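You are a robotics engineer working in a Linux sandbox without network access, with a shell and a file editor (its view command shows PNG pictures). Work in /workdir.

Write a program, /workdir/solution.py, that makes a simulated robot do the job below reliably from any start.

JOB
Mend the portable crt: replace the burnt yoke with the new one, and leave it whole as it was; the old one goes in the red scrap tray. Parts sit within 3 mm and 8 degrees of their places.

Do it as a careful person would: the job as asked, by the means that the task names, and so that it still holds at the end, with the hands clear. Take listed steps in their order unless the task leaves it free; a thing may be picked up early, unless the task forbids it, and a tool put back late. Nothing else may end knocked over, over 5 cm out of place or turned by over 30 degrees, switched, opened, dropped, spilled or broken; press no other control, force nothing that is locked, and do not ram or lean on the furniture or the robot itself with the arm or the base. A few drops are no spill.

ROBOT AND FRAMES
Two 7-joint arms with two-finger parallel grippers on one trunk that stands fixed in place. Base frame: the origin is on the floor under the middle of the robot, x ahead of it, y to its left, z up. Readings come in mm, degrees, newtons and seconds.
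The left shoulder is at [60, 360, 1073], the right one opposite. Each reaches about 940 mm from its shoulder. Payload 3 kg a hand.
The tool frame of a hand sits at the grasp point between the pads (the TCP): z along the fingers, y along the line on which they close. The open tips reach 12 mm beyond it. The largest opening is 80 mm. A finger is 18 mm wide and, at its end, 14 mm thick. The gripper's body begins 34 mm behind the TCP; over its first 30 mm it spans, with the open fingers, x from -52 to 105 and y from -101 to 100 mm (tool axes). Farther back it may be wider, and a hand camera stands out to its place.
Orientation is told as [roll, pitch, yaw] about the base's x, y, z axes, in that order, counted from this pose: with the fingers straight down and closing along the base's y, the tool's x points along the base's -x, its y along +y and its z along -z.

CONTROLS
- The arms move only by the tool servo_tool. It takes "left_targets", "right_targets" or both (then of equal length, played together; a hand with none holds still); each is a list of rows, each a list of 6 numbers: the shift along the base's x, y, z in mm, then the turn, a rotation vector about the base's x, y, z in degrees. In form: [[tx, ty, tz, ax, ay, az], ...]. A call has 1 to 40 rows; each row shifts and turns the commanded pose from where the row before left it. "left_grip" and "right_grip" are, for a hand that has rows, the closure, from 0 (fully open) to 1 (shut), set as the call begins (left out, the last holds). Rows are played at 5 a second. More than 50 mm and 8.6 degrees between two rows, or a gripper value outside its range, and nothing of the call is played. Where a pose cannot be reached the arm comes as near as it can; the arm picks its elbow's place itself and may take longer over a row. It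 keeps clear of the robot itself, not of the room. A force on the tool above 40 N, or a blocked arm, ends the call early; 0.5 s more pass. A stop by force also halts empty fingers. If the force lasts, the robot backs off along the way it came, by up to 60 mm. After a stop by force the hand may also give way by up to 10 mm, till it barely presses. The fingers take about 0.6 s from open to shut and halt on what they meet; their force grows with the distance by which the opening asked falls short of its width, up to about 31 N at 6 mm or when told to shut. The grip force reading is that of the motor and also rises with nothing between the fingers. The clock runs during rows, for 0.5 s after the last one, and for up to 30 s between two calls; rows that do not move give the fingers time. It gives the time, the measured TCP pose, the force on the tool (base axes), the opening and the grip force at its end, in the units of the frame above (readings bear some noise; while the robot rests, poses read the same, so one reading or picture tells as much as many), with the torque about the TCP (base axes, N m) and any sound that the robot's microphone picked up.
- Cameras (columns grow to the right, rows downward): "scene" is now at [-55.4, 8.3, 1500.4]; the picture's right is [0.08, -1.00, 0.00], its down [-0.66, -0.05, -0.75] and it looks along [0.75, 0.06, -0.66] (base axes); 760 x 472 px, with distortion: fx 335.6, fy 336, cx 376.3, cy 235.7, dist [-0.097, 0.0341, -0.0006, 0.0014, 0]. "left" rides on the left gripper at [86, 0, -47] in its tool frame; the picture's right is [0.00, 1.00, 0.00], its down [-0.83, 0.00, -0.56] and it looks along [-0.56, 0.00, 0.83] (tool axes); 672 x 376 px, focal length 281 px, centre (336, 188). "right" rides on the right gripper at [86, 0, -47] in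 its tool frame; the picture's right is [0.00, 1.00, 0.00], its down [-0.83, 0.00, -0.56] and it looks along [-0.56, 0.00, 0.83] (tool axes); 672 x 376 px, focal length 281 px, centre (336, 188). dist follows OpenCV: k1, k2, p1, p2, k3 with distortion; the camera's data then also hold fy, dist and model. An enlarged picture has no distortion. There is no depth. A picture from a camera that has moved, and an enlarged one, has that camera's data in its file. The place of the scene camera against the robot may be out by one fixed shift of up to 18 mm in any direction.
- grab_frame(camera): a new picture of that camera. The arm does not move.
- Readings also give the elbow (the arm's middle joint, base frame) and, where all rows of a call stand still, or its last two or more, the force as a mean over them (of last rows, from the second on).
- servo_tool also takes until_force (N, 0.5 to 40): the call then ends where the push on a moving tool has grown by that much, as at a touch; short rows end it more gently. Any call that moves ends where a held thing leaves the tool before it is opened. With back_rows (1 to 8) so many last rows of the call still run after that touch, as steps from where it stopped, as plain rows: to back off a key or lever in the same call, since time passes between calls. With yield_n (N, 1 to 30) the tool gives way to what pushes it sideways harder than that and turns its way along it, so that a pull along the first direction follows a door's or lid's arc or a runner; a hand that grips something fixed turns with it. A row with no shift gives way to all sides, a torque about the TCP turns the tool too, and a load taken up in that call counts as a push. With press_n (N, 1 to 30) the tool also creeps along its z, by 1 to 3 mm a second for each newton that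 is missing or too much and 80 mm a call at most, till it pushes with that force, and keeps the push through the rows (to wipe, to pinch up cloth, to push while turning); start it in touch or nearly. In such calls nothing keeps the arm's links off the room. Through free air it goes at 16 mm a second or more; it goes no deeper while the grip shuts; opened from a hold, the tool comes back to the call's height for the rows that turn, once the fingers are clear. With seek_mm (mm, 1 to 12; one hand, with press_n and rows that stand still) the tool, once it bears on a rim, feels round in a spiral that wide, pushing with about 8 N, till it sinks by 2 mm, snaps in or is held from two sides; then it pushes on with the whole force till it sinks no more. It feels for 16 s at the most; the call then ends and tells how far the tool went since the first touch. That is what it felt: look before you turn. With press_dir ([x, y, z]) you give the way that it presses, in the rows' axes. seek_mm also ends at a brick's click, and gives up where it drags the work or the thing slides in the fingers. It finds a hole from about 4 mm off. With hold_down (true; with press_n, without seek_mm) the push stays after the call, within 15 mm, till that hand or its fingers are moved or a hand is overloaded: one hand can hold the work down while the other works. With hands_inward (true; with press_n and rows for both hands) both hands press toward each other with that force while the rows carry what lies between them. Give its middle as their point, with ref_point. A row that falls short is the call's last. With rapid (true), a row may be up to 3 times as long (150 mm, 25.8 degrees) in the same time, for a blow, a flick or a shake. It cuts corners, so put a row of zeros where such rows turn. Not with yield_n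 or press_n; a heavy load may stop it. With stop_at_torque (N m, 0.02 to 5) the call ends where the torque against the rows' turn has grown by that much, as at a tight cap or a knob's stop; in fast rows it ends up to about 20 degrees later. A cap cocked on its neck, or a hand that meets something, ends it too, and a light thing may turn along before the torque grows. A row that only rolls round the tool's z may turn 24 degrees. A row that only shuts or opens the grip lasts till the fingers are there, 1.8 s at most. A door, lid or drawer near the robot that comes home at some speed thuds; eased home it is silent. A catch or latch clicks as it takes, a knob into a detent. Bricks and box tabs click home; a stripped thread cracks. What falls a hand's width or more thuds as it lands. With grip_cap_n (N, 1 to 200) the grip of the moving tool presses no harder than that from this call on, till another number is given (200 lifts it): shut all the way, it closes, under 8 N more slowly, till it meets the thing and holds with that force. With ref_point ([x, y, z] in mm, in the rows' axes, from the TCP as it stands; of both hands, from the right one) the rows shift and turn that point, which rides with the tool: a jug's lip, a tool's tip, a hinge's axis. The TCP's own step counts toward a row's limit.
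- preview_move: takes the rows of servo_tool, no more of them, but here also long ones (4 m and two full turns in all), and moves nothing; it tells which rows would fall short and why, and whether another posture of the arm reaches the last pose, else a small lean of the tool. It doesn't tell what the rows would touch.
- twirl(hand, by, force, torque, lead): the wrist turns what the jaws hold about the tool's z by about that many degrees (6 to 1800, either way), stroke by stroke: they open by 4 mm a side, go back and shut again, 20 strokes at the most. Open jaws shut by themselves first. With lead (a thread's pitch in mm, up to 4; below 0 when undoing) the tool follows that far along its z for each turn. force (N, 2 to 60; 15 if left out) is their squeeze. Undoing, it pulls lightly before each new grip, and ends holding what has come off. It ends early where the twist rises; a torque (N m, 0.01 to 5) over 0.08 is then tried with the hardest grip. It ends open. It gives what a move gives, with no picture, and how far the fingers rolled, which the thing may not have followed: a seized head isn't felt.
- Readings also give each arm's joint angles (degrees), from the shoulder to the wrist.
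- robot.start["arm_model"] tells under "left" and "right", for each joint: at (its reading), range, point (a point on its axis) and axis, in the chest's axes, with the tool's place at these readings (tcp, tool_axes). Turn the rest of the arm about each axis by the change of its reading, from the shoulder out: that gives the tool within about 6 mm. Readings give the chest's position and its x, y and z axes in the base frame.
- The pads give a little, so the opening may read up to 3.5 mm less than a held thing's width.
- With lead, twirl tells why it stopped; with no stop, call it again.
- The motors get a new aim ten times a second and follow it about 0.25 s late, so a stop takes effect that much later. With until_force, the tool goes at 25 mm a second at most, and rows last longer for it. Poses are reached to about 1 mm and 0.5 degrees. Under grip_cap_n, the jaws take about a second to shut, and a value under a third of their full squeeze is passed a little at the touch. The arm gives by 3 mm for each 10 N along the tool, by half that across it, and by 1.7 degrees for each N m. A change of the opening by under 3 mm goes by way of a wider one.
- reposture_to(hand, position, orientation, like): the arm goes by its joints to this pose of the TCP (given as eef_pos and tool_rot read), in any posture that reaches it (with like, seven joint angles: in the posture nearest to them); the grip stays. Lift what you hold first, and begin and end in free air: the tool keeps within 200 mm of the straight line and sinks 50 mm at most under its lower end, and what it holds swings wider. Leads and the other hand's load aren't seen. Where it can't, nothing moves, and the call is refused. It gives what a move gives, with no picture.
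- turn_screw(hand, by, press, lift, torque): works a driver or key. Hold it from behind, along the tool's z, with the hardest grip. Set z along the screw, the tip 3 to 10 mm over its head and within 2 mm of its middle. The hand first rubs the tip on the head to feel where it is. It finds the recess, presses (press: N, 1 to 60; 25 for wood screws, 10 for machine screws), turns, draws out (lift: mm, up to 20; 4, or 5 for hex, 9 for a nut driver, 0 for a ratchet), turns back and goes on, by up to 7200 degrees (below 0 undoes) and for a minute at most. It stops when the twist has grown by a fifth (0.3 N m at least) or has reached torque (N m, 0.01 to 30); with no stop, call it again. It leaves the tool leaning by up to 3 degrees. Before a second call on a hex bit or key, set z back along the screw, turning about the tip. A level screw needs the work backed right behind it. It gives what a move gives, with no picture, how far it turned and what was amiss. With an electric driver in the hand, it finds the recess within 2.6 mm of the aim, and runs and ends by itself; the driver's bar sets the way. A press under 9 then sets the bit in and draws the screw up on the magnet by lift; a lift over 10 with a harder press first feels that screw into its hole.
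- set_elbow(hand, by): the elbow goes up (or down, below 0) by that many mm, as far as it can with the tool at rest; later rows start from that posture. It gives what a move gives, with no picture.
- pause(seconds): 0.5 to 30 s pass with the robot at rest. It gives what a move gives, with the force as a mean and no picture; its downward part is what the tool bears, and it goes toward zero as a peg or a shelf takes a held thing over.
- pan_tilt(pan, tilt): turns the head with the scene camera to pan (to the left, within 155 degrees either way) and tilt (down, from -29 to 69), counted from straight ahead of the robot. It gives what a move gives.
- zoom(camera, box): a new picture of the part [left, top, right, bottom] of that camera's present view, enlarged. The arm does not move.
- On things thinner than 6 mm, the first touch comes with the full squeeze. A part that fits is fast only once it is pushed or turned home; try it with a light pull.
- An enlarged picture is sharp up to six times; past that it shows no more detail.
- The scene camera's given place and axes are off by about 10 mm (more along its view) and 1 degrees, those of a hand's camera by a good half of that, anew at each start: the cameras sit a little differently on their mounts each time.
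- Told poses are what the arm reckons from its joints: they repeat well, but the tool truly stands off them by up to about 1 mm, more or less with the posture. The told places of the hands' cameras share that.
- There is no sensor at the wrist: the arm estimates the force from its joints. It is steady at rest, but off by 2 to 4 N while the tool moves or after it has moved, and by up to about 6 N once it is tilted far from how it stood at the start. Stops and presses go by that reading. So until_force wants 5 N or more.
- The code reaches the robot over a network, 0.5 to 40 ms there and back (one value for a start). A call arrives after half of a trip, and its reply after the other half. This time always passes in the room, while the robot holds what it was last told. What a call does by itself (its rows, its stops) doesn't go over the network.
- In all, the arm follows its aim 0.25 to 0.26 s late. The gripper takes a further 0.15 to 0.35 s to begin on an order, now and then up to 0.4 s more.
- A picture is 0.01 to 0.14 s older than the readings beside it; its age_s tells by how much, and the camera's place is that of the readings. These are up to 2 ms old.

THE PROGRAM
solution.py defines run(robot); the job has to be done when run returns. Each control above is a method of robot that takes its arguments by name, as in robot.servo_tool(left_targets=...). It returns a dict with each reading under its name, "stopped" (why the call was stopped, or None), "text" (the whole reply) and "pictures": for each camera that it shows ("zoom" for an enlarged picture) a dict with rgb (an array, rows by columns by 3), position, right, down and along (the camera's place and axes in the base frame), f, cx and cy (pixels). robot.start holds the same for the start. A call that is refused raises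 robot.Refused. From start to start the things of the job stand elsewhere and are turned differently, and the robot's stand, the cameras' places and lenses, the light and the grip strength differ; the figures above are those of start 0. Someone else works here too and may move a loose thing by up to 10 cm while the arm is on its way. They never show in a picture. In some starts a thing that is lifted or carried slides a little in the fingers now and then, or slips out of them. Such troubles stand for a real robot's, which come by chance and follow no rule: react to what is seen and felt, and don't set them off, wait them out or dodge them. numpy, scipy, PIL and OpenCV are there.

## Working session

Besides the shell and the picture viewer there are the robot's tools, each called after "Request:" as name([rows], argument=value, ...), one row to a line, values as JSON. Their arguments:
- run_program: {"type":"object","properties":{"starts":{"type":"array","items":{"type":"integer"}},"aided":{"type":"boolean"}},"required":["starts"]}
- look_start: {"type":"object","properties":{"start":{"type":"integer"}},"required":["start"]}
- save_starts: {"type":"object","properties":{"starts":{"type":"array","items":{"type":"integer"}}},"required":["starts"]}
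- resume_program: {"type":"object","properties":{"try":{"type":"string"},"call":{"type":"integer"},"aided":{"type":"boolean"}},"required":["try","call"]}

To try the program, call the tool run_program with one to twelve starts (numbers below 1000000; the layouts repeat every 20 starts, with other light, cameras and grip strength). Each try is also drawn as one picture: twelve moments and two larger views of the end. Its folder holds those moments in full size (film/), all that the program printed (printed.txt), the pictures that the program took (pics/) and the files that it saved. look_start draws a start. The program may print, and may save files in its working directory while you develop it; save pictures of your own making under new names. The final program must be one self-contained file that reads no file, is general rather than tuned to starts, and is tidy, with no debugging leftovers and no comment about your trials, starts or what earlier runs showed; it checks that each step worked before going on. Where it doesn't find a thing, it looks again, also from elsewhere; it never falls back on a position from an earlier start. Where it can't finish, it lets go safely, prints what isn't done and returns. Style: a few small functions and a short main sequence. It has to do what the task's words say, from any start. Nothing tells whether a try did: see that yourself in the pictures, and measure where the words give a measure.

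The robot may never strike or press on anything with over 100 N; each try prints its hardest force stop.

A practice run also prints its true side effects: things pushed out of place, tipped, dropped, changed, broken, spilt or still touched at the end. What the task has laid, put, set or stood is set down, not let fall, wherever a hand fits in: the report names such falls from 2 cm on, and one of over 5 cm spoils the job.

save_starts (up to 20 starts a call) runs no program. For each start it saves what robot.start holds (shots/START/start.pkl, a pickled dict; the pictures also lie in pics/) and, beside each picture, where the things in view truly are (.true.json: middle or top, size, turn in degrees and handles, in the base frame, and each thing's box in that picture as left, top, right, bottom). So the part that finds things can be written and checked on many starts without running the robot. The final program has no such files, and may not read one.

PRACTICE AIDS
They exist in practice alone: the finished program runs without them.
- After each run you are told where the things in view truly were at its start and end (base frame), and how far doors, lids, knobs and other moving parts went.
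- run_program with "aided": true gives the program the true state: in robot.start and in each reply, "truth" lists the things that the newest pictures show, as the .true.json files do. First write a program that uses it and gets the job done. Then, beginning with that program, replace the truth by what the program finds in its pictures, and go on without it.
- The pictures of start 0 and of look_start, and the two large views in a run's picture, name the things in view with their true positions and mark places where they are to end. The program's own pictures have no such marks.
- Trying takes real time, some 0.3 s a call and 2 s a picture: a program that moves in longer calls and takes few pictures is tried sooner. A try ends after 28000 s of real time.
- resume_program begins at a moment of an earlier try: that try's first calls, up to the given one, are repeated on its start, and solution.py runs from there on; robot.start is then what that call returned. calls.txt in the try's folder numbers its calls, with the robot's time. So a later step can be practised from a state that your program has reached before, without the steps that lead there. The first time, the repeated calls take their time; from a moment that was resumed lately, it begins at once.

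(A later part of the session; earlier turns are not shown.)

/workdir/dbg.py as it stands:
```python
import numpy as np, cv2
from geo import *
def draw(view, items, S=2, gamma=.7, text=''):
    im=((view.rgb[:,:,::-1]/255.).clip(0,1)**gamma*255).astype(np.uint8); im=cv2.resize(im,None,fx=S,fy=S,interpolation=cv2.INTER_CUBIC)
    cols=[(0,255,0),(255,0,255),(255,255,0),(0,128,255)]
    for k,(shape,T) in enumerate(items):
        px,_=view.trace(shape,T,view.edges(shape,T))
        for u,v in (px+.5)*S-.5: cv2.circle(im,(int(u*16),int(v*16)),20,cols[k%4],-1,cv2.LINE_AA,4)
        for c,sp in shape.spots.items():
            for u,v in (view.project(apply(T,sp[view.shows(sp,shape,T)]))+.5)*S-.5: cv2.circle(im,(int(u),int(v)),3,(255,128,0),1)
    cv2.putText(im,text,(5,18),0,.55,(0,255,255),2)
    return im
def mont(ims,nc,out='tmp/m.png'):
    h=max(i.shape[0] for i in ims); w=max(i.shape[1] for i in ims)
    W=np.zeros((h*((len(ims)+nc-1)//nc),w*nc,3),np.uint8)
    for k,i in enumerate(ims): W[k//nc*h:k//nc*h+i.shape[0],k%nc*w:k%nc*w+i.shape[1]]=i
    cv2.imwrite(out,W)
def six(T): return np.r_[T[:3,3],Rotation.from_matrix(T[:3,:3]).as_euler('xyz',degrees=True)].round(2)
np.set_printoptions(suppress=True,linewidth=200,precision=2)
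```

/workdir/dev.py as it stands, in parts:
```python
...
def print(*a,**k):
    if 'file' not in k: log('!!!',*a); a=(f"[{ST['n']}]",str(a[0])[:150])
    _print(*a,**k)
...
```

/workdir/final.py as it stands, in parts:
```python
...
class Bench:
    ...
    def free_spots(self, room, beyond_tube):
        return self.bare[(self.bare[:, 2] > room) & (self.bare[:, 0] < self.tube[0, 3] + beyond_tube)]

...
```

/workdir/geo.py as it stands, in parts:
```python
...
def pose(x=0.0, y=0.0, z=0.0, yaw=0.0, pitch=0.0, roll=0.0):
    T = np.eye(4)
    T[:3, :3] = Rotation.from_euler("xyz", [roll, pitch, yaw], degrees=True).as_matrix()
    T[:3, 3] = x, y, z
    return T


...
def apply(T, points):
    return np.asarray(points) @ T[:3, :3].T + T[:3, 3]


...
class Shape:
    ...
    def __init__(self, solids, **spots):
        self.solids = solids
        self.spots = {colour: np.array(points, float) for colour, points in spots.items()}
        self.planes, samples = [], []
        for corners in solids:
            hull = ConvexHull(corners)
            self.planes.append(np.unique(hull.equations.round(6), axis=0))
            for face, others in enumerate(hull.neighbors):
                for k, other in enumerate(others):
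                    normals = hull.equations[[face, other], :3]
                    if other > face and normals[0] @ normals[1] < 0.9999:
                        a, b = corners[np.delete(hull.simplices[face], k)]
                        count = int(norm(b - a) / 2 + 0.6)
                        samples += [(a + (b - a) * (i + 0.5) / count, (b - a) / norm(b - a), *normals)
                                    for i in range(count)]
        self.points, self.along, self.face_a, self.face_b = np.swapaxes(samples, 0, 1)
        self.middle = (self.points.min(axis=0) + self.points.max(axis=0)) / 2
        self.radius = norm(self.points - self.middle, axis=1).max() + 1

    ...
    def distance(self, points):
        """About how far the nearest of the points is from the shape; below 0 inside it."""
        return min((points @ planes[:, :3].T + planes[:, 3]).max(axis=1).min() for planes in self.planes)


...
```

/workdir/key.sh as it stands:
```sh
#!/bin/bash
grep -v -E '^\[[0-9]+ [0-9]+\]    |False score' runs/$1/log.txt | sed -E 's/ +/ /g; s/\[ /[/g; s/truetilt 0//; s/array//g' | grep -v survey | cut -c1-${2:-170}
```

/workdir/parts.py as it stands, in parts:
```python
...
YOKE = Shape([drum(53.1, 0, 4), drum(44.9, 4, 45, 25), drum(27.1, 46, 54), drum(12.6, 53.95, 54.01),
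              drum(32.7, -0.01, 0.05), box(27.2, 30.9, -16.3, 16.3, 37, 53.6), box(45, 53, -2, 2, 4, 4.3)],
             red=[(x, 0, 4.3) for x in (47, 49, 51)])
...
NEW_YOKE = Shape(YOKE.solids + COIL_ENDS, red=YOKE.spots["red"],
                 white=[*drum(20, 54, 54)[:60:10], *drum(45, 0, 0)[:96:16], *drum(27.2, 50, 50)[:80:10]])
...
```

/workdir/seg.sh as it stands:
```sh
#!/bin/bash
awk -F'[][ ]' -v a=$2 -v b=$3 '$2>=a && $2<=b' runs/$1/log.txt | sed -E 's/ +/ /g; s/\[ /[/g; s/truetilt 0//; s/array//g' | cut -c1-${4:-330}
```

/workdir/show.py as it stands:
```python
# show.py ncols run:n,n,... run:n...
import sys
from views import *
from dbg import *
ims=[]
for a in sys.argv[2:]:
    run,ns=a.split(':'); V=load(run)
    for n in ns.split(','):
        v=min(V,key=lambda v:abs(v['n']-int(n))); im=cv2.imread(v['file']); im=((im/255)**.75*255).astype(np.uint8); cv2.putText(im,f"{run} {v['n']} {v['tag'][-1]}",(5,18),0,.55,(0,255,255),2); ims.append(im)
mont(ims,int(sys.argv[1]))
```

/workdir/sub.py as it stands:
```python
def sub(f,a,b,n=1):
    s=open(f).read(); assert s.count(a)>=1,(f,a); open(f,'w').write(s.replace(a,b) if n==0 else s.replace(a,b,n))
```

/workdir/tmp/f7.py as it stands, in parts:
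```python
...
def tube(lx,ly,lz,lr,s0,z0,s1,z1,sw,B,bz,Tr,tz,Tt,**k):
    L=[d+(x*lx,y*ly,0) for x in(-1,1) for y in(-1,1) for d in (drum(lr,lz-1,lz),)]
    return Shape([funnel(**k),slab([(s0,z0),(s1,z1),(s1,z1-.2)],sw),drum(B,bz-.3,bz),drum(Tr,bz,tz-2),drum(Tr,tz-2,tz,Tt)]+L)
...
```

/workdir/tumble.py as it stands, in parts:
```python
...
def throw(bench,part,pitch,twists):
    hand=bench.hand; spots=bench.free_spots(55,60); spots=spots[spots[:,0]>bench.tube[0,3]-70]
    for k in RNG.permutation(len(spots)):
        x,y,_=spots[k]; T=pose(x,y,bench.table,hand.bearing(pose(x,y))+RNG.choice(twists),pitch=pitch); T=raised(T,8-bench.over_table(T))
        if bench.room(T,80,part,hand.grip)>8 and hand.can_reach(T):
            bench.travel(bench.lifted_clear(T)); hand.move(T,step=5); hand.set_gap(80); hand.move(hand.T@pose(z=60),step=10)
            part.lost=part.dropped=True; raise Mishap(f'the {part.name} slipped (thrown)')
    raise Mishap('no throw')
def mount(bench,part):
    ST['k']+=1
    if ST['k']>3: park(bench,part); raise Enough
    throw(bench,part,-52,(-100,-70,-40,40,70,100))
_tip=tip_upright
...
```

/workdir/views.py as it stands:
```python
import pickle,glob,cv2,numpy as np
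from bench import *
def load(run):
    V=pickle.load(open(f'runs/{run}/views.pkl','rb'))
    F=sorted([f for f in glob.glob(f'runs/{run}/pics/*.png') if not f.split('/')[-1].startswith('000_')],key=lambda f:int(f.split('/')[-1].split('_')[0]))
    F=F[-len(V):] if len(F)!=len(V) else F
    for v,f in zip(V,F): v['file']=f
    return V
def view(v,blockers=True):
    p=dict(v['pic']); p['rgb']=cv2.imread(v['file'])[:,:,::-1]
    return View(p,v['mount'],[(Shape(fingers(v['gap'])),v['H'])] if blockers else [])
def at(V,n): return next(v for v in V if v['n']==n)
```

Request:
run_program(starts=[3,7,11,14,0,2], aided=true)

```text
start 3: the program ran to its end; ended at 709 s after 255 calls; force stops 0; side effects: none; picture: runs/020_start3/film.png
truly, at the start (base frame, mm): new yoke middle [609.0, 205.0, 772.0], turned -157.0 degrees; yoke wedge middle [607.0, -106.0, 853.0], turned -120.0 degrees; yoke wedge middle [705.0, -50.0, 853.0], turned 0.0 degrees; yoke wedge middle [607.0, 6.0, 853.0], turned 120.0 degrees; yellow magnet ring middle [636.0, -50.0, 927.0], turned -90.0 degrees; purple magnet ring middle [636.0, -50.0, 937.0], turned -90.0 degrees; white magnet ring middle [636.0, -50.0, 947.0], turned -90.0 degrees; neck clamp middle [640.0, -56.0, 917.0], turned -90.0 degrees; socket board middle [640.0, -50.0, 979.0], turned -90.0 degrees; burnt yoke middle [640.0, -50.0, 884.0], turned -90.0 degrees; scrap top [704.0, -349.0, 744.0], turned -60.0 degrees; portable tube middle [640.0, -50.0, 862.0], turned -90.0 degrees
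truly, at the end (base frame, mm): new yoke middle [640.0, 452.0, 767.0], turned -59.0 degrees; yoke wedge middle [607.0, -106.0, 853.0], turned -120.0 degrees; yoke wedge middle [705.0, -50.0, 853.0], turned 0.0 degrees; yoke wedge middle [607.0, 6.0, 853.0], turned 120.0 degrees; yellow magnet ring middle [636.0, -50.0, 927.0], turned -90.0 degrees; purple magnet ring middle [636.0, -50.0, 937.0], turned -90.0 degrees; white magnet ring middle [636.0, -50.0, 947.0], turned -90.0 degrees; neck clamp middle [640.0, -56.0, 917.0], turned -90.0 degrees; socket board middle [640.0, -50.0, 979.0], turned -90.0 degrees; burnt yoke middle [640.0, -50.0, 884.0], turned -90.0 degrees; scrap top [704.0, -349.0, 744.0], turned -60.0 degrees
[47] Trying again: the fingers shut to 0.0 mm, which is not the new yoke.
[100] Trying again: the new yoke slipped (thrown).
[150] Trying again: no throw.
[181] Trying again: the new yoke slipped (thrown).
[203] Trying again: the left hand was held up: out of reach.
[207] Trying again: the left hand was held up: out of reach.
[211] Trying again: the left hand was held up: out of reach.
[215] Trying again: the left hand was held up: out of reach.
[219] Trying again: the left hand was held up: out of reach.
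[223] Trying again: the left hand was held up: out of reach.
[227] Trying again: the left hand was held up: out of reach.
[231] Trying again: the left hand was held up: out of reach.
[235] Trying again: the left hand was held up: out of reach.
[239] Trying again: the left hand was held up: out of reach.
[241] Stopped: the new yoke could not be put in its place. Not done: new yoke; socket board.
real 1121 cpu 339

start 7: the program ran to its end; ended at 621 s after 195 calls; force stops 0; side effects: none; picture: runs/020_start7/film.png
truly, at the start (base frame, mm): new yoke middle [657.0, 343.0, 773.0], turned 148.0 degrees; yoke wedge middle [607.0, -6.0, 853.0], turned -120.0 degrees; yoke wedge middle [705.0, 50.0, 853.0], turned 0.0 degrees; yoke wedge middle [607.0, 106.0, 853.0], turned 120.0 degrees; yellow magnet ring middle [636.0, 50.0, 927.0], turned -90.0 degrees; purple magnet ring middle [636.0, 50.0, 937.0], turned -90.0 degrees; white magnet ring middle [636.0, 50.0, 947.0], turned -90.0 degrees; neck clamp middle [640.0, 44.0, 917.0], turned -90.0 degrees; socket board middle [640.0, 50.0, 979.0], turned -90.0 degrees; burnt yoke middle [640.0, 50.0, 884.0], turned -90.0 degrees; scrap top [625.0, -265.0, 744.0], turned -71.0 degrees
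truly, at the end (base frame, mm): new yoke middle [657.0, 343.0, 773.0], turned 148.0 degrees; yoke wedge middle [607.0, -7.0, 853.0], turned -120.0 degrees; yoke wedge middle [705.0, 50.0, 853.0], turned 0.0 degrees; yoke wedge middle [607.0, 106.0, 853.0], turned 120.0 degrees; yellow magnet ring middle [636.0, 50.0, 927.0], turned -90.0 degrees; purple magnet ring middle [636.0, 50.0, 937.0], turned -90.0 degrees; white magnet ring middle [636.0, 50.0, 947.0], turned -90.0 degrees; neck clamp middle [640.0, 44.0, 917.0], turned -90.0 degrees; socket board middle [564.0, 648.0, 754.0], turned -49.0 degrees; burnt yoke middle [640.0, 50.0, 884.0], turned -90.0 degrees; scrap top [625.0, -265.0, 744.0], turned -71.0 degrees
[55] Trying again: the socket board slipped (thrown).
[66] Trying again: there is no way to take the socket board.
[75] Trying again: there is no way to take the socket board.
[84] Trying again: there is no way to take the socket board.
[93] Trying again: there is no way to take the socket board.
[102] Trying again: there is no way to take the socket board.
[111] Trying again: there is no way to take the socket board.
[120] Trying again: there is no way to take the socket board.
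[129] Trying again: there is no way to take the socket board.
[138] Trying again: there is no way to take the socket board.
[147] Trying again: there is no way to take the socket board.
[156] Trying again: there is no way to take the socket board.
[165] Trying again: there is no way to take the socket board.
[174] Trying again: there is no way to take the socket board.
[183] Trying again: there is no way to take the socket board.
[192] Trying again: there is no way to take the socket board.
[193] Stopped: the socket board could not be put in its place. Not done: socket board; new yoke.
real 713 cpu 123

start 11: the program ran to its end; ended at 438 s after 181 calls; force stops 0; side effects: none; picture: runs/020_start11/film.png
truly, at the start (base frame, mm): new yoke middle [744.0, 358.0, 771.0], turned 64.0 degrees; yoke wedge middle [657.0, -56.0, 853.0], turned -120.0 degrees; yoke wedge middle [755.0, 0.0, 853.0], turned 0.0 degrees; yoke wedge middle [657.0, 56.0, 853.0], turned 120.0 degrees; yellow magnet ring middle [686.0, 0.0, 927.0], turned -90.0 degrees; purple magnet ring middle [686.0, 0.0, 937.0], turned -90.0 degrees; white magnet ring middle [686.0, 0.0, 947.0], turned -90.0 degrees; neck clamp middle [690.0, -6.0, 917.0], turned -90.0 degrees; socket board middle [690.0, 0.0, 979.0], turned -90.0 degrees; burnt yoke middle [690.0, 0.0, 884.0], turned -90.0 degrees; scrap top [725.0, -327.0, 744.0], turned -53.0 degrees
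truly, at the end (base frame, mm): new yoke middle [631.0, 456.0, 767.0], turned 49.0 degrees; yoke wedge middle [657.0, -56.0, 853.0], turned -120.0 degrees; yoke wedge middle [755.0, 0.0, 853.0], turned 0.0 degrees; yoke wedge middle [657.0, 56.0, 853.0], turned 120.0 degrees; yellow magnet ring middle [686.0, 0.0, 927.0], turned -90.0 degrees; purple magnet ring middle [686.0, 0.0, 937.0], turned -90.0 degrees; white magnet ring middle [686.0, 0.0, 947.0], turned -90.0 degrees; neck clamp middle [690.0, -6.0, 917.0], turned -90.0 degrees; socket board middle [690.0, 0.0, 979.0], turned -90.0 degrees; burnt yoke middle [690.0, 0.0, 884.0], turned -90.0 degrees; scrap top [725.0, -327.0, 744.0], turned -53.0 degrees
[76] Trying again: no throw.
[104] Trying again: the left hand was held up: out of reach.
[108] Trying again: the left hand was held up: out of reach.
[135] Trying again: the left hand was held up: out of reach.
[139] Trying again: the left hand was held up: out of reach.
[143] Trying again: the left hand was held up: out of reach.
[147] Trying again: the left hand was held up: out of reach.
[151] Trying again: the left hand was held up: out of reach.
[155] Trying again: the left hand was held up: out of reach.
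[157] Trying again: there is no room to set the new yoke down.
[159] Trying again: there is no room to set the new yoke down.
[161] Trying again: there is no room to set the new yoke down.
[163] Trying again: there is no room to set the new yoke down.
[165] Trying again: there is no room to set the new yoke down.
[167] Trying again: there is no room to set the new yoke down.
[169] Stopped: the new yoke could not be put in its place. Not done: new yoke; socket board.
real 602 cpu 83

start 14: the program ran to its end; ended at 538 s after 197 calls; force stops 0; side effects: none; picture: runs/020_start14/film.png
truly, at the start (base frame, mm): new yoke middle [700.0, 283.0, 773.0], turned 33.0 degrees; yoke wedge middle [657.0, -6.0, 853.0], turned -120.0 degrees; yoke wedge middle [755.0, 50.0, 853.0], turned 0.0 degrees; yoke wedge middle [657.0, 106.0, 853.0], turned 120.0 degrees; yellow magnet ring middle [686.0, 50.0, 927.0], turned -90.0 degrees; purple magnet ring middle [686.0, 50.0, 937.0], turned -90.0 degrees; white magnet ring middle [686.0, 50.0, 947.0], turned -90.0 degrees; neck clamp middle [690.0, 44.0, 917.0], turned -90.0 degrees; socket board middle [690.0, 50.0, 979.0], turned -90.0 degrees; burnt yoke middle [690.0, 50.0, 884.0], turned -90.0 degrees; scrap top [729.0, -234.0, 744.0], turned -102.0 degrees
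truly, at the end (base frame, mm): new yoke middle [700.0, 283.0, 773.0], turned 33.0 degrees; yoke wedge middle [658.0, -7.0, 853.0], turned -120.0 degrees; yoke wedge middle [755.0, 50.0, 853.0], turned 0.0 degrees; yoke wedge middle [658.0, 106.0, 853.0], turned 120.0 degrees; yellow magnet ring middle [686.0, 50.0, 927.0], turned -90.0 degrees; purple magnet ring middle [686.0, 50.0, 937.0], turned -90.0 degrees; white magnet ring middle [686.0, 50.0, 947.0], turned -90.0 degrees; neck clamp middle [690.0, 44.0, 917.0], turned -90.0 degrees; socket board middle [671.0, 670.0, 754.0], turned -89.0 degrees; burnt yoke middle [690.0, 50.0, 884.0], turned -90.0 degrees; scrap top [729.0, -234.0, 744.0], turned -102.0 degrees
[55] Trying again: the socket board slipped (thrown).
[68] Trying again: there is no way to take the socket board.
[77] Trying again: there is no way to take the socket board.
[86] Trying again: there is no way to take the socket board.
[95] Trying again: there is no way to take the socket board.
[104] Trying again: there is no way to take the socket board.
[113] Trying again: there is no way to take the socket board.
[122] Trying again: there is no way to take the socket board.
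[131] Trying again: there is no way to take the socket board.
[140] Trying again: there is no way to take the socket board.
[149] Trying again: there is no way to take the socket board.
[158] Trying again: there is no way to take the socket board.
[167] Trying again: there is no way to take the socket board.
[176] Trying again: there is no way to take the socket board.
[185] Trying again: there is no way to take the socket board.
[194] Trying again: there is no way to take the socket board.
[195] Stopped: the socket board could not be put in its place. Not done: socket board; new yoke.
real 696 cpu 124

start 0: the program ran to its end; ended at 446 s after 104 calls; force stops 0; side effects: none; picture: runs/020_start0/film.png
truly, at the start (base frame, mm): new yoke middle [737.0, 272.0, 772.0], turned -34.0 degrees; yoke wedge middle [707.0, -156.0, 853.0], turned -120.0 degrees; yoke wedge middle [805.0, -100.0, 853.0], turned 0.0 degrees; yoke wedge middle [707.0, -44.0, 853.0], turned 120.0 degrees; yellow magnet ring middle [736.0, -100.0, 927.0], turned -90.0 degrees; purple magnet ring middle [736.0, -100.0, 937.0], turned -90.0 degrees; white magnet ring middle [736.0, -100.0, 947.0], turned -90.0 degrees; neck clamp middle [740.0, -106.0, 917.0], turned -90.0 degrees; socket board middle [740.0, -100.0, 979.0], turned -90.0 degrees; burnt yoke middle [740.0, -100.0, 884.0], turned -90.0 degrees; scrap top [791.0, -376.0, 744.0], turned -92.0 degrees
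truly, at the end (base frame, mm): new yoke middle [737.0, 272.0, 772.0], turned -34.0 degrees; yoke wedge middle [707.0, -156.0, 853.0], turned -120.0 degrees; yoke wedge middle [805.0, -100.0, 853.0], turned 0.0 degrees; yoke wedge middle [707.0, -43.0, 853.0], turned 120.0 degrees; yellow magnet ring middle [736.0, -100.0, 927.0], turned -90.0 degrees; purple magnet ring middle [736.0, -100.0, 937.0], turned -90.0 degrees; white magnet ring middle [736.0, -100.0, 947.0], turned -90.0 degrees; neck clamp middle [740.0, -105.0, 917.0], turned -90.0 degrees; socket board middle [729.0, 532.0, 754.0], turned 178.0 degrees; burnt yoke middle [740.0, -100.0, 884.0], turned -90.0 degrees; scrap top [791.0, -376.0, 744.0], turned -92.0 degrees
[56] Trying again: the socket board slipped (thrown).
[102] Stopped: the socket board is nowhere to be seen. Not done: socket board; new yoke.
real 846 cpu 309

start 2: the program ran to its end; ended at 1500 s after 593 calls; force stops 0; side effects: none; picture: runs/020_start2/film.png
truly, at the start (base frame, mm): new yoke middle [508.0, 379.0, 773.0], turned -136.0 degrees; yoke wedge middle [507.0, -6.0, 853.0], turned -120.0 degrees; yoke wedge middle [605.0, 50.0, 853.0], turned 0.0 degrees; yoke wedge middle [507.0, 106.0, 853.0], turned 120.0 degrees; yellow magnet ring middle [536.0, 50.0, 927.0], turned -90.0 degrees; purple magnet ring middle [536.0, 50.0, 937.0], turned -90.0 degrees; white magnet ring middle [536.0, 50.0, 947.0], turned -90.0 degrees; neck clamp middle [540.0, 44.0, 917.0], turned -90.0 degrees; socket board middle [540.0, 50.0, 979.0], turned -90.0 degrees; burnt yoke middle [540.0, 50.0, 884.0], turned -90.0 degrees; scrap top [545.0, -256.0, 744.0], turned -61.0 degrees
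truly, at the end (base frame, mm): new yoke middle [583.0, 530.0, 767.0], turned -32.0 degrees; yoke wedge middle [507.0, -6.0, 853.0], turned -120.0 degrees; yoke wedge middle [605.0, 50.0, 853.0], turned 0.0 degrees; yoke wedge middle [507.0, 106.0, 853.0], turned 120.0 degrees; yellow magnet ring middle [536.0, 50.0, 927.0], turned -90.0 degrees; purple magnet ring middle [536.0, 50.0, 937.0], turned -90.0 degrees; white magnet ring middle [536.0, 50.0, 947.0], turned -90.0 degrees; neck clamp middle [540.0, 44.0, 917.0], turned -90.0 degrees; socket board middle [539.0, 666.0, 754.0], turned -89.0 degrees; burnt yoke middle [540.0, 50.0, 884.0], turned -90.0 degrees; scrap top [545.0, -256.0, 744.0], turned -61.0 degrees; yoke board middle [529.0, 310.0, 743.0], turned -78.0 degrees; red scrap tray middle [545.0, -256.0, 756.0], turned -61.0 degrees
[78] Trying again: no throw.
[109] Trying again: the new yoke slipped (thrown).
[133] Trying again: the new yoke slipped (thrown).
[185] Trying again: the new yoke slipped (thrown).
[208] Trying again: the left hand was held up: out of reach.
[380] Trying again: the socket board slipped (thrown).
[434] Trying again: the socket board slipped (thrown).
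[485] Trying again: the socket board slipped (thrown).
[500] Trying again: there is no way to take the socket board.
[509] Trying again: there is no way to take the socket board.
[518] Trying again: there is no way to take the socket board.
[527] Trying again: there is no way to take the socket board.
[536] Trying again: there is no way to take the socket board.
[545] Trying again: there is no way to take the socket board.
[554] Trying again: there is no way to take the socket board.
[563] Trying again: there is no way to take the socket board.
[572] Trying again: there is no way to take the socket board.
[581] Trying again: there is no way to take the socket board.
[590] Trying again: there is no way to take the socket board.
[591] Stopped: the socket board could not be put in its place. Not done: socket board.
real 2005 cpu 852
```

```bash
cd /workdir; ./key.sh 020_start2 150 | sed -n '8,200p' | awk '!(/see/ && $1==p){print} {p=$1}' | head -75; ./seg.sh 020_start3 192 208 420; ./seg.sh 020_start11 96 110 300
```

```text
[30 75] see new yoke True score 0.45 [0.0, 0.54] [513.6 371.8 726.9 -1.4 12.6 -62.6] ERR [5.6 -7.2 -19.1] yaw 163.4 
[32 105] see new yoke True score 0.58 [1.0, 1.0] [508.2 378.9 746.9 -0.1 0. 133.9] ERR [0.2 -0.1 0.9] yaw -0.1 
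[32 105] tube [539.8 49.7 740.2 0. 0. -179.9] ERR [-0.2 -0.3 0.2] yaw 0.1 
[32 105] === bring new yoke
[40 133] see new yoke True score 0.60 [1.0, 1.0] [508. 379.2 746.8 -0. -0.1 133.9] ERR [0. 0.2 0.8] yaw -0.1 
[59 177] see new yoke True score 0.60 [1.0, 0.97] [484.2 510.3 740.9 -0. 0. -120.9] ERR [0.2 0.3 0.9] yaw -0.9 
[67 199] see new yoke True score 0.60 [1.0, 1.0] [484.4 510.6 741.1 0. 0. -120.8] ERR [0.4 0.6 1.1] yaw -0.8 
[78 218] !!! Trying again: no throw.
[94 248] see new yoke True score 0.59 [1.0, 0.97] [623.3 509.3 740.9 0. 0. -125.1] ERR [0.3 0.3 0.9] yaw -1.1 
[109 285] !!! Trying again: the new yoke slipped (thrown).
[118 303] see new yoke True score 0.79 [0.0, 1.0] [495.8 622.6 790.9 132.5 -47.7 -41.8] ERR [2.8 24.6 41.9] yaw -142.8 truetilt 117
[120 335] see new yoke True score 0.66 [0.0, 1.0] [495.9 622. 789.6 129.8 -43.6 -37.3] ERR [2.9 24. 40.6] yaw -138.3 truetilt 117
[128 355] !!! tip new yoke 118
[133 368] !!! Trying again: the new yoke slipped (thrown).
[142 386] see new yoke True score 0.86 [0.0, 0.9] [562.3 551.6 789.9 137.2 51. 25.6] ERR [6.3 23.6 40.9] yaw -81.4 truetilt 117
[144 418] see new yoke True score 0.67 [0.0, 1.0] [562.7 551. 789.3 119.2 -19.5 -24.8] ERR [6.7 23. 40.3] yaw -131.8 truetilt 117
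[152 440] !!! tip new yoke 118
[160 470] see new yoke True score 0.82 [0.0, 0.8] [442. 511.6 740.9 -0.6 -0.5 -131.2] ERR [0. 0.6 0.9] yaw -0.2 
[162 504] see new yoke True score 0.59 [1.0, 1.0] [442. 510.9 740.8 -0. 0. -131.3] ERR [0. -0.1 0.8] yaw -0.3 
[170 532] see new yoke True score 0.59 [1.0, 1.0] [441.9 511.3 741.2 -0. 0. -131.4] ERR [-0.1 0.3 1.2] yaw -0.4 
[185 570] !!! Trying again: the new yoke slipped (thrown).
[194 588] see new yoke True score 0.76 [0.0, 0.97] [544.1 642.7 790.2 143.3 -55. -47. ] ERR [0.1 24.7 41.2] yaw -149.0 truetilt 117
[196 620] see new yoke True score 0.67 [0.0, 1.0] [544.2 642.4 789.4 142.7 -54.3 -45.9] ERR [0.2 24.4 40.4] yaw -147.9 truetilt 117
[205 654] !!! tip new yoke 118
[208 666] !!! Trying again: the left hand was held up: out of reach.
[210 669] !!! tip new yoke 46
[312 722] see new yoke True score 0.71 [0.0, 0.72] [399.6 402.3 741.4 -0.5 -0.5 166.9] ERR [0.6 1.3 1.4] yaw 80.9 
[315 738] see new yoke True score 0.76 [0.0, 0.92] [399.9 402. 741.7 -0.2 -0.3 86.4] ERR [0.9 1. 1.7] yaw 0.4 
[317 775] see new yoke True score 0.57 [1.0, 1.0] [399.3 401.8 740.8 -0. -0.1 85.8] ERR [0.3 0.8 0.8] yaw -0.2 
[335 821] see new yoke True score 0.61 [1.0, 1.0] [443.9 530.6 740.9 0.1 0. -116. ] ERR [0.9 0.6 0.9] yaw -0.0 
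[343 844] see new yoke True score 0.60 [1.0, 0.99] [443.7 530.5 740.8 0.1 0. -116.1] ERR [0.7 0.5 0.8] yaw -0.1 
[358 870] === bring socket board
[366 892] see socket board True score 0.87 [1.0, 0.63, 0.0] [539.2 49.3 963.8 2.2 -2. 179.8] ERR [-0.8 -0.7 -0.7] yaw -0.2 
[380 919] !!! Trying again: the socket board slipped (thrown).
[389 941] see socket board True score 0.78 [0.86, 1.0, 0.0] [450.1 588.9 744. -0. -0.7 -141.3] ERR [1.1 -0.1 4.5] yaw 1.7 
[391 979] see socket board True score 0.77 [1.0, 1.0, 0.0] [449.7 590.4 740.4 -1.4 1.9 -142.8] ERR [0.7 1.4 0.9] yaw 0.2 
[411 1037] see socket board True score 0.85 [1.0, 0.75, 0.0] [684.7 249. 740. -0.8 1.5 -138. ] ERR [-0.3 -0. 0.5] yaw 0.0 
[419 1063] see socket board True score 0.85 [1.0, 0.75, 0.0] [684.6 248.9 739.9 -0.7 1.3 -138. ] ERR [-0.4 -0.1 0.4] yaw 0.0 
[434 1088] !!! Trying again: the socket board slipped (thrown).
[443 1111] see socket board True score 0.84 [0.55, 0.84, 0.0] [422.5 512.6 740.2 1.1 -2.5 -174.6] ERR [-0.5 0.6 0.7] yaw 0.4 
[445 1144] see socket board True score 0.69 [1.0, 1.0, 0.0] [423.3 512.6 740.2 -0.9 -1.4 -174.7] ERR [0.3 0.6 0.7] yaw 0.3 
[463 1179] see socket board True score 0.84 [1.0, 0.75, 0.0] [685.1 270.6 739.9 0.9 1.4 -135.8] ERR [0.1 -0.4 0.4] yaw 0.2 
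[471 1205] see socket board True score 0.85 [1.0, 0.75, 0.0] [684.9 271.1 740.2 -0.9 1.4 -135.9] ERR [-0.1 0.1 0.7] yaw 0.1 
[485 1230] !!! Trying again: the socket board slipped (thrown).
[494 1252] see socket board True score 0.64 [0.93, 1.0, 0.0] [538.7 667.8 746.2 -2.2 0.5 -178.2] ERR [-0.3 1.8 6.7] yaw 0.8 
[500 1294] see socket board True score 0.89 [1.0, 1.0, 0.0] [540. 666.3 741.3 -1.2 -0.5 -178.6] ERR [1. 0.3 1.8] yaw 0.4 
[500 1294] !!! Trying again: there is no way to take the socket board.
[509 1314] see socket board True score 0.84 [1.0, 1.0, 0.0] [540.1 666.3 741.6 -1.1 -0.4 -178.6] ERR [1.1 0.3 2.1] yaw 0.4 
[509 1314] !!! Trying again: there is no way to take the socket board.
[518 1333] see socket board True score 0.84 [1.0, 1.0, 0.0] [540. 666.5 741.7 -1. -0.6 -178.6] ERR [1. 0.5 2.2] yaw 0.4 
[518 1333] !!! Trying again: there is no way to take the socket board.
[527 1353] see socket board True score 0.87 [1.0, 1.0, 0.0] [540.2 666.5 741.5 -1.1 -0.5 -178.6] ERR [1.2 0.5 2. ] yaw 0.4 
[527 1353] !!! Trying again: there is no way to take the socket board.
[536 1374] see socket board True score 0.89 [1.0, 1.0, 0.0] [539.8 666.5 741.4 -1.1 -0.4 -178.6] ERR [0.8 0.5 1.9] yaw 0.4 
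[536 1374] !!! Trying again: there is no way to take the socket board.
[545 1394] see socket board True score 0.86 [1.0, 1.0, 0.0] [540.2 666.6 741.3 -1.2 -0.4 -178.6] ERR [1.2 0.6 1.8] yaw 0.4 
[545 1394] !!! Trying again: there is no way to take the socket board.
[554 1414] see socket board True score 0.83 [1.0, 1.0, 0.0] [539.8 666.5 741.2 -1.1 -0.6 -178.6] ERR [0.8 0.5 1.7] yaw 0.4 
[554 1414] !!! Trying again: there is no way to take the socket board.
[563 1433] see socket board True score 0.86 [1.0, 1.0, 0.0] [540. 666.4 741.2 -1.2 -0.4 -178.6] ERR [1. 0.4 1.7] yaw 0.4 
[563 1433] !!! Trying again: there is no way to take the socket board.
[572 1453] see socket board True score 0.84 [1.0, 1.0, 0.0] [540. 666.8 741.4 -1.2 -0.7 -178.6] ERR [1. 0.8 1.9] yaw 0.4 
[572 1453] !!! Trying again: there is no way to take the socket board.
[581 1473] see socket board True score 0.91 [1.0, 1.0, 0.0] [540.1 666.4 741.3 -1.1 -0.5 -178.6] ERR [1.1 0.4 1.8] yaw 0.4 
[581 1473] !!! Trying again: there is no way to take the socket board.
[590 1493] see socket board True score 0.91 [1.0, 1.0, 0.0] [539.9 666.7 741.2 -1.3 -0.6 -178.7] ERR [0.9 0.7 1.7] yaw 0.3 
[590 1493] !!! Trying again: there is no way to take the socket board.
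[591 1495] !!! Stopped: the socket board could not be put in its place. Not done: socket board.
[192 571] see new yoke True score 0.68 [0.67, 0.99] [579.6 416.4 740.4 0.1 -0. 104.6] ERR [-0.4 -0.6 0.4] yaw -0.4 
[194 578] lower_onto/set_gap l 4 [579.4 371. 873.7] [0 48 -90] e g 75.9 F [0.8 -0.2 -1.2] q [7 22 5 125 -58 63 -37]
[195 581] lower_onto/travel l 11 [579.5 416.5 831.4] [0 0 -75] e [-0.2 0. -0.1] g 75.9 F [-0.1 -0.1 -0.1] q [-22 21 14 132 -11 28 -74]
[196 583] bring/lower_onto l 7 [579.8 416.4 802.2] [0 0 -75] e [0.1 -0.1 -0.2] g 75.9 F [-1.4 0.5 0.3] q [-21 25 13 132 -13 24 -72]
[197 584] lower_onto/place l 2 [579.8 416.4 802.2] [0 0 -75] e [0.1 -0.1 -0.2] g 75.9 F [-1.4 0.4 0.1] q [-21 25 13 132 -13 24 -72]
[198 585] bring/lower_onto l 6 [579.5 416.5 797.6] [0 0 -75] e [-0.2 0. 0.2] g 75.9 F [-1.5 0.7 0.1] q [-20 26 13 132 -13 24 -72]
[199 587] grasp/set_gap l 4 [579.6 416.7 797.8] [0 0 -76] e g 53.8 F [-2.3 0.2 -0.6] q [-20 26 12 132 -14 24 -72]
[200 589] bring/lift l 7 [579.7 416.7 805.7] [0 0 -76] e [0.1 0. -0.1] g 53.8 F [-0.8 -0.5 -4.3] q [-20 24 13 132 -13 25 -72]
[201 590] bring/lift l 2 [579.4 416.8 806.9] [0 0 -76] e [-0.2 0.1 -0.9] g 53.8 F [-0.9 -1.3 -3.9] q [-20 24 13 132 -13 25 -72]
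[203 598] set_down/travel l 40 [671.3 455.9 1351.6] [0 0 30] e [-32.6 -13.6 317.7] g 53.8 F [-0.3 -0.6 -3.1] q [-6 34 -7 26 4 121 20] left hand out of reach, approached as far as the arm can: row 29 (row 29: the arm is stretched; short by 39.0 mm and 0.0 degrees)
[203 598] !!! Trying again: the left hand was held up: out of reach.
[204 600] bring/lift l 7 [668.9 455.8 1354.1] [0 0 30] e [-2.4 -0.1 -5.5] g 53.8 F [0.1 -0.6 -3.5] q [-7 31 -4 29 2 120 21] left hand out of reach, approached as far as the arm can: row 6 (row 6: the arm is stretched; short by 3.0 mm and 0.0 degrees)
[205 600] bring/lift l 15 [668.1 455.6 1355.8] [0 0 30] e [-3.2 -0.3 -67.7] g 53.8 F [-0.4 -0.2 -3.1] q [-8 32 -4 28 2 120 21] left hand out of reach, approached as far as the arm can: row 1 (row 1: the arm is stretched; short by 3.0 mm and 0.0 degrees)
[207 602] set_down/travel l 21 [667.3 455.8 1356.5] [0 0 30] e [-1. 0. 293.8] g 53.8 F [0. -0.2 -3.2] q [-8 32 -4 27 2 121 21] left hand out of reach, approached as far as the arm can: row 1 (row 1: the arm is stretched; short by 39.0 mm and 0.0 degrees)
[207 602] !!! Trying again: the left hand was held up: out of reach.
[208 605] bring/lift l 7 [665.2 455.1 1361.5] [0 -1 30] e [-2.1 -0.7 -3. ] g 53.8 F [0.2 0. -3.1] q [-7 32 -5 26 3 121 20]
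[96 244] bring/lower_onto l 7 [574.5 559.4 806.1] [0 48 -81] e [0.3 0.6 0.7] g 75.9 F [0.3 0.7 0.2] q [-6 32 -4 121 -66 51 -37]
[97 244] lower_onto/place l 2 [574.3 558.3 804.8] [0 48 -81] e [0.1 -0.5 -0.6] g 75.9 F [-0.1 0.7 1.4] q [-6 32 -4 121 -66 52 -36]
[98 245] lower_onto/place l 2 [574.5 558.6 805.5] [0 48 -81] e [0.3 -0.2 0.1] g 75.9 F [-0.4 1.4 2.1] q [-6 32 -4 121 -66 52 -36]
[99 247] bring/lower_onto l 7 [574.1 559.3 800.3] [0 48 -81] e [-0.1 0.5 -0.1] g 75.9 F [0.5 2.7 0.3] q [-6 32 -4 121 -67 51 -36]
[100 249] grasp/set_gap l 4 [574.2 559.3 800.4] [0 48 -81] e g 53.5 F [0.1 2.1 2.2] q [-6 32 -4 121 -67 51 -36]
[101 251] bring/lift l 7 [574. 558.9 808.1] [0 48 -81] e [-0.2 -0.4 -0.3] g 53.5 F [-0.6 1.3 -1.8] q [-6 31 -4 121 -66 51 -37]
[102 252] bring/lift l 2 [573.8 558.9 810.8] [0 48 -81] e [-0.4 -0.4 0.4] g 53.5 F [-1.9 1.7 -2.9] q [-6 31 -4 122 -66 51 -37]
[104 261] throw/travel l 40 [583.2 553.5 1428.2] [0 38 -63] e [-90.8 52.5 599.1] g 53.5 F [-1.4 1.4 -2.9] q [-2 32 -5 24 -45 130 -98] left hand out of reach, approached as far as the arm can: row 15 (row 15: the arm is stretched; short by 10.0 mm and 0.0 degrees)
[104 261] !!! Trying again: the left hand was held up: out of reach.
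[105 263] bring/lift l 7 [581. 553.2 1432.7] [1 39 -63] e [-2.2 -0.3 -3.5] g 53.5 F [-0.6 1.7 -1.6] q [0 31 -12 25 -41 128 -98]
[106 264] bring/lift l 3 [581.2 553.4 1433.2] [1 39 -63] e [-2. -0.1 -5. ] g 53.5 F [-0.9 1.7 -1.3] q [1 31 -12 25 -41 128 -98] left hand out of reach, approached as far as the arm can: row 1 (row 1: the arm is stretched; short by 3.0 mm and 1.0 degrees)
[108 266] set_down/travel l 37 [581.6 552.9 1433.2] [1 39 -63] e [-111.4 54. 598.6] g 53.5 F [-0.2 1.9 -1.4] q [1 31 -12 25 -41 128 -98] left hand out of reach, approached as far as the arm can: row 1 (row 1: the arm is stretched; short by 5.0 mm and 0.0 degrees)
[108 266] !!! Trying again: the left hand was held up: out of reach.
[109 268] bring/lift l 7 [579.8 552.7 1437.1] [1 39 -63] e [-1.8 -0.2 -4.1] g 53.5 F [0.5 2.2 -0.9] q [4 31 -21 26 -36 127 -99] left hand out of reach, approached as far as the arm can: row 5 (row 5: the arm is stretched; short by 4.0 mm and 0.0 degrees)
[110 269] bring/lift l 3 [579. 553.9 1437.9] [1 39 -63] e [-2.6 1. -5.3] g 53.5 F [0.5 0. -2.3] q [5 30 -24 27 -34 126 -100] left hand out of reach, approached as far as the arm can: row 1 (row 1: the arm is stretched; short by 3.0 mm and 0.0 degrees)
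```

```bash
cd /workdir; python3 show.py 2 020_start7:30,61 020_start0:62,65 020_start2:383,388
```

```text
(no output)
```

View /workdir/tmp/m.png

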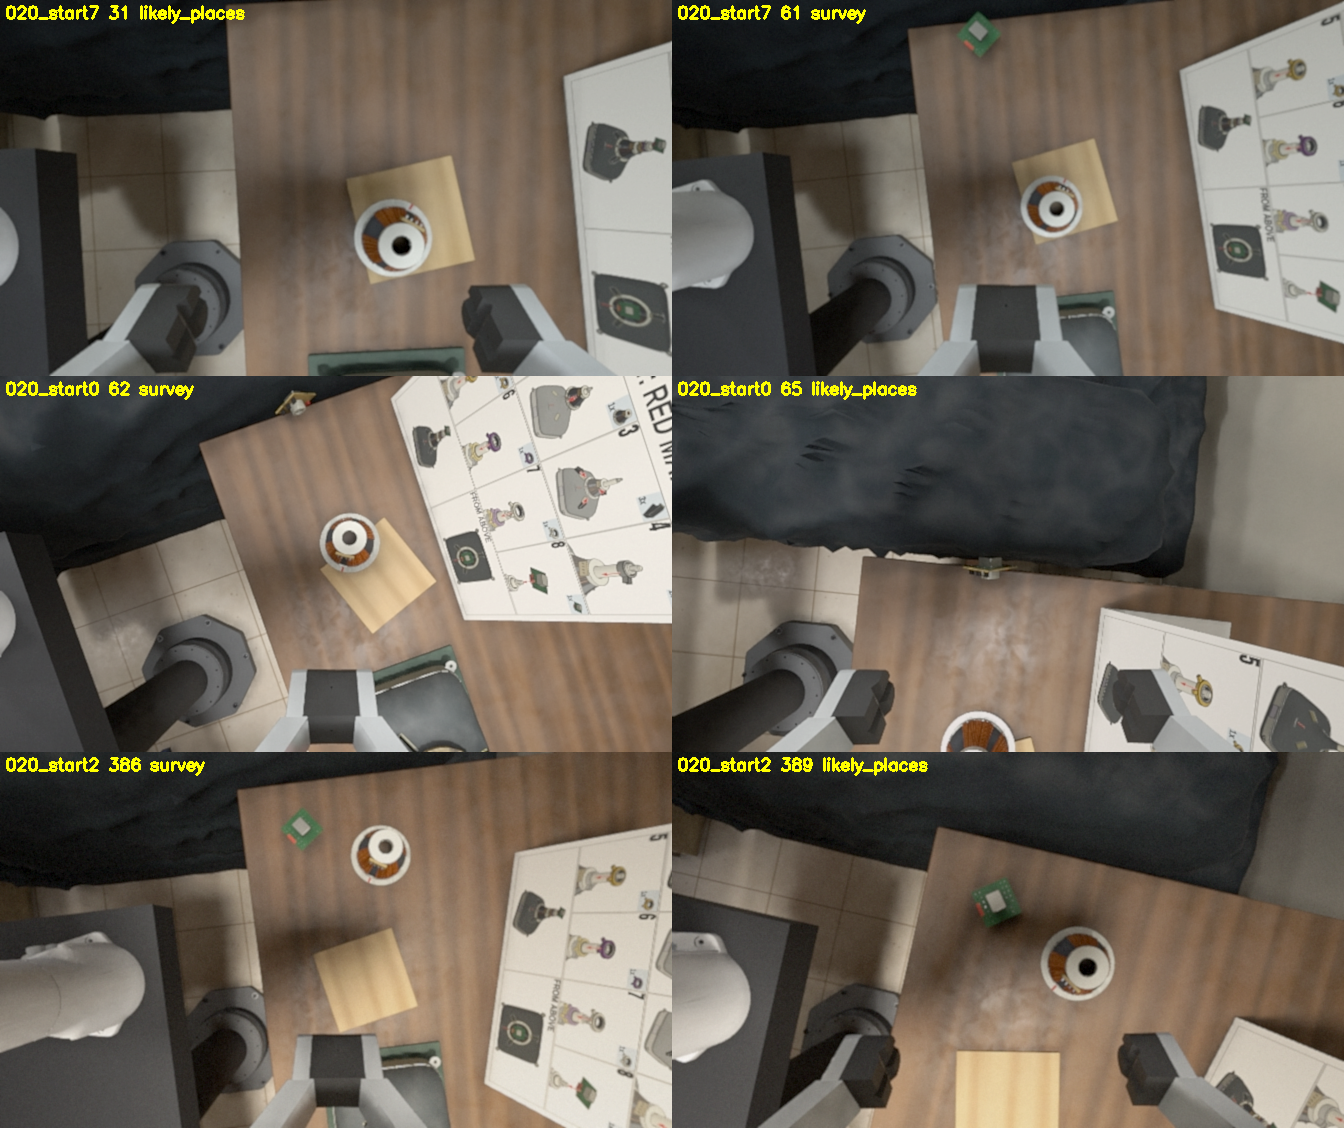

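```bash
cd /workdir; cat > tmp/needle.py <<'E'
import sys; sys.path.insert(0,'/workdir')
from parts import *
d=np.array([10.2,0,-21])/23.3
for k in (50,200,600): print(k, NEW_YOKE.distance(apply(pose(yaw=9.2),[(43.5,0,9)+k*d])).round(1), YOKE.distance(apply(pose(yaw=9.2),[(43.5,0,9)+k*d])).round(1))
E
python3 tmp/needle.py
python3 - <<'E'
from sub import sub
sub('geo.py','''            self.planes.append(np.unique(hull.equations.round(6), axis=0))
''','''            bounds = np.c_[np.r_[np.eye(3), -np.eye(3)], np.r_[-corners.max(axis=0), corners.min(axis=0)]]
            self.planes.append(np.unique(np.r_[hull.equations, bounds].round(6), axis=0))
''')
sub('tumble.py',"spots=spots[spots[:,0]>bench.tube[0,3]-70]","spots=spots[(spots[:,0]>bench.tube[0,3]-110)&(spots[:,1]<bench.tube[1,3]+480)]")
sub('tumble.py',"free_spots(55,60)","free_spots(35,60)")
sub('tumble.py',"throw(bench,part,-52,","throw(bench,part,-52 if 'yoke' in part.name else -80,")
E
python3 tmp/needle.py
for r in runs/018_*; do grep -E "mount/travel" $r/log.txt | head -1 | awk '{printf "%s ", $5}'; done; ./build.sh dev tumble
```

```text
50 0.0 36.1
200 0.2 171.2
600 0.6 531.8
50 36.1 36.1
200 171.2 171.2
600 531.8 531.8
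25 25 25 27 18 20 23 26 21 25 19 25 1358 solution.py
```

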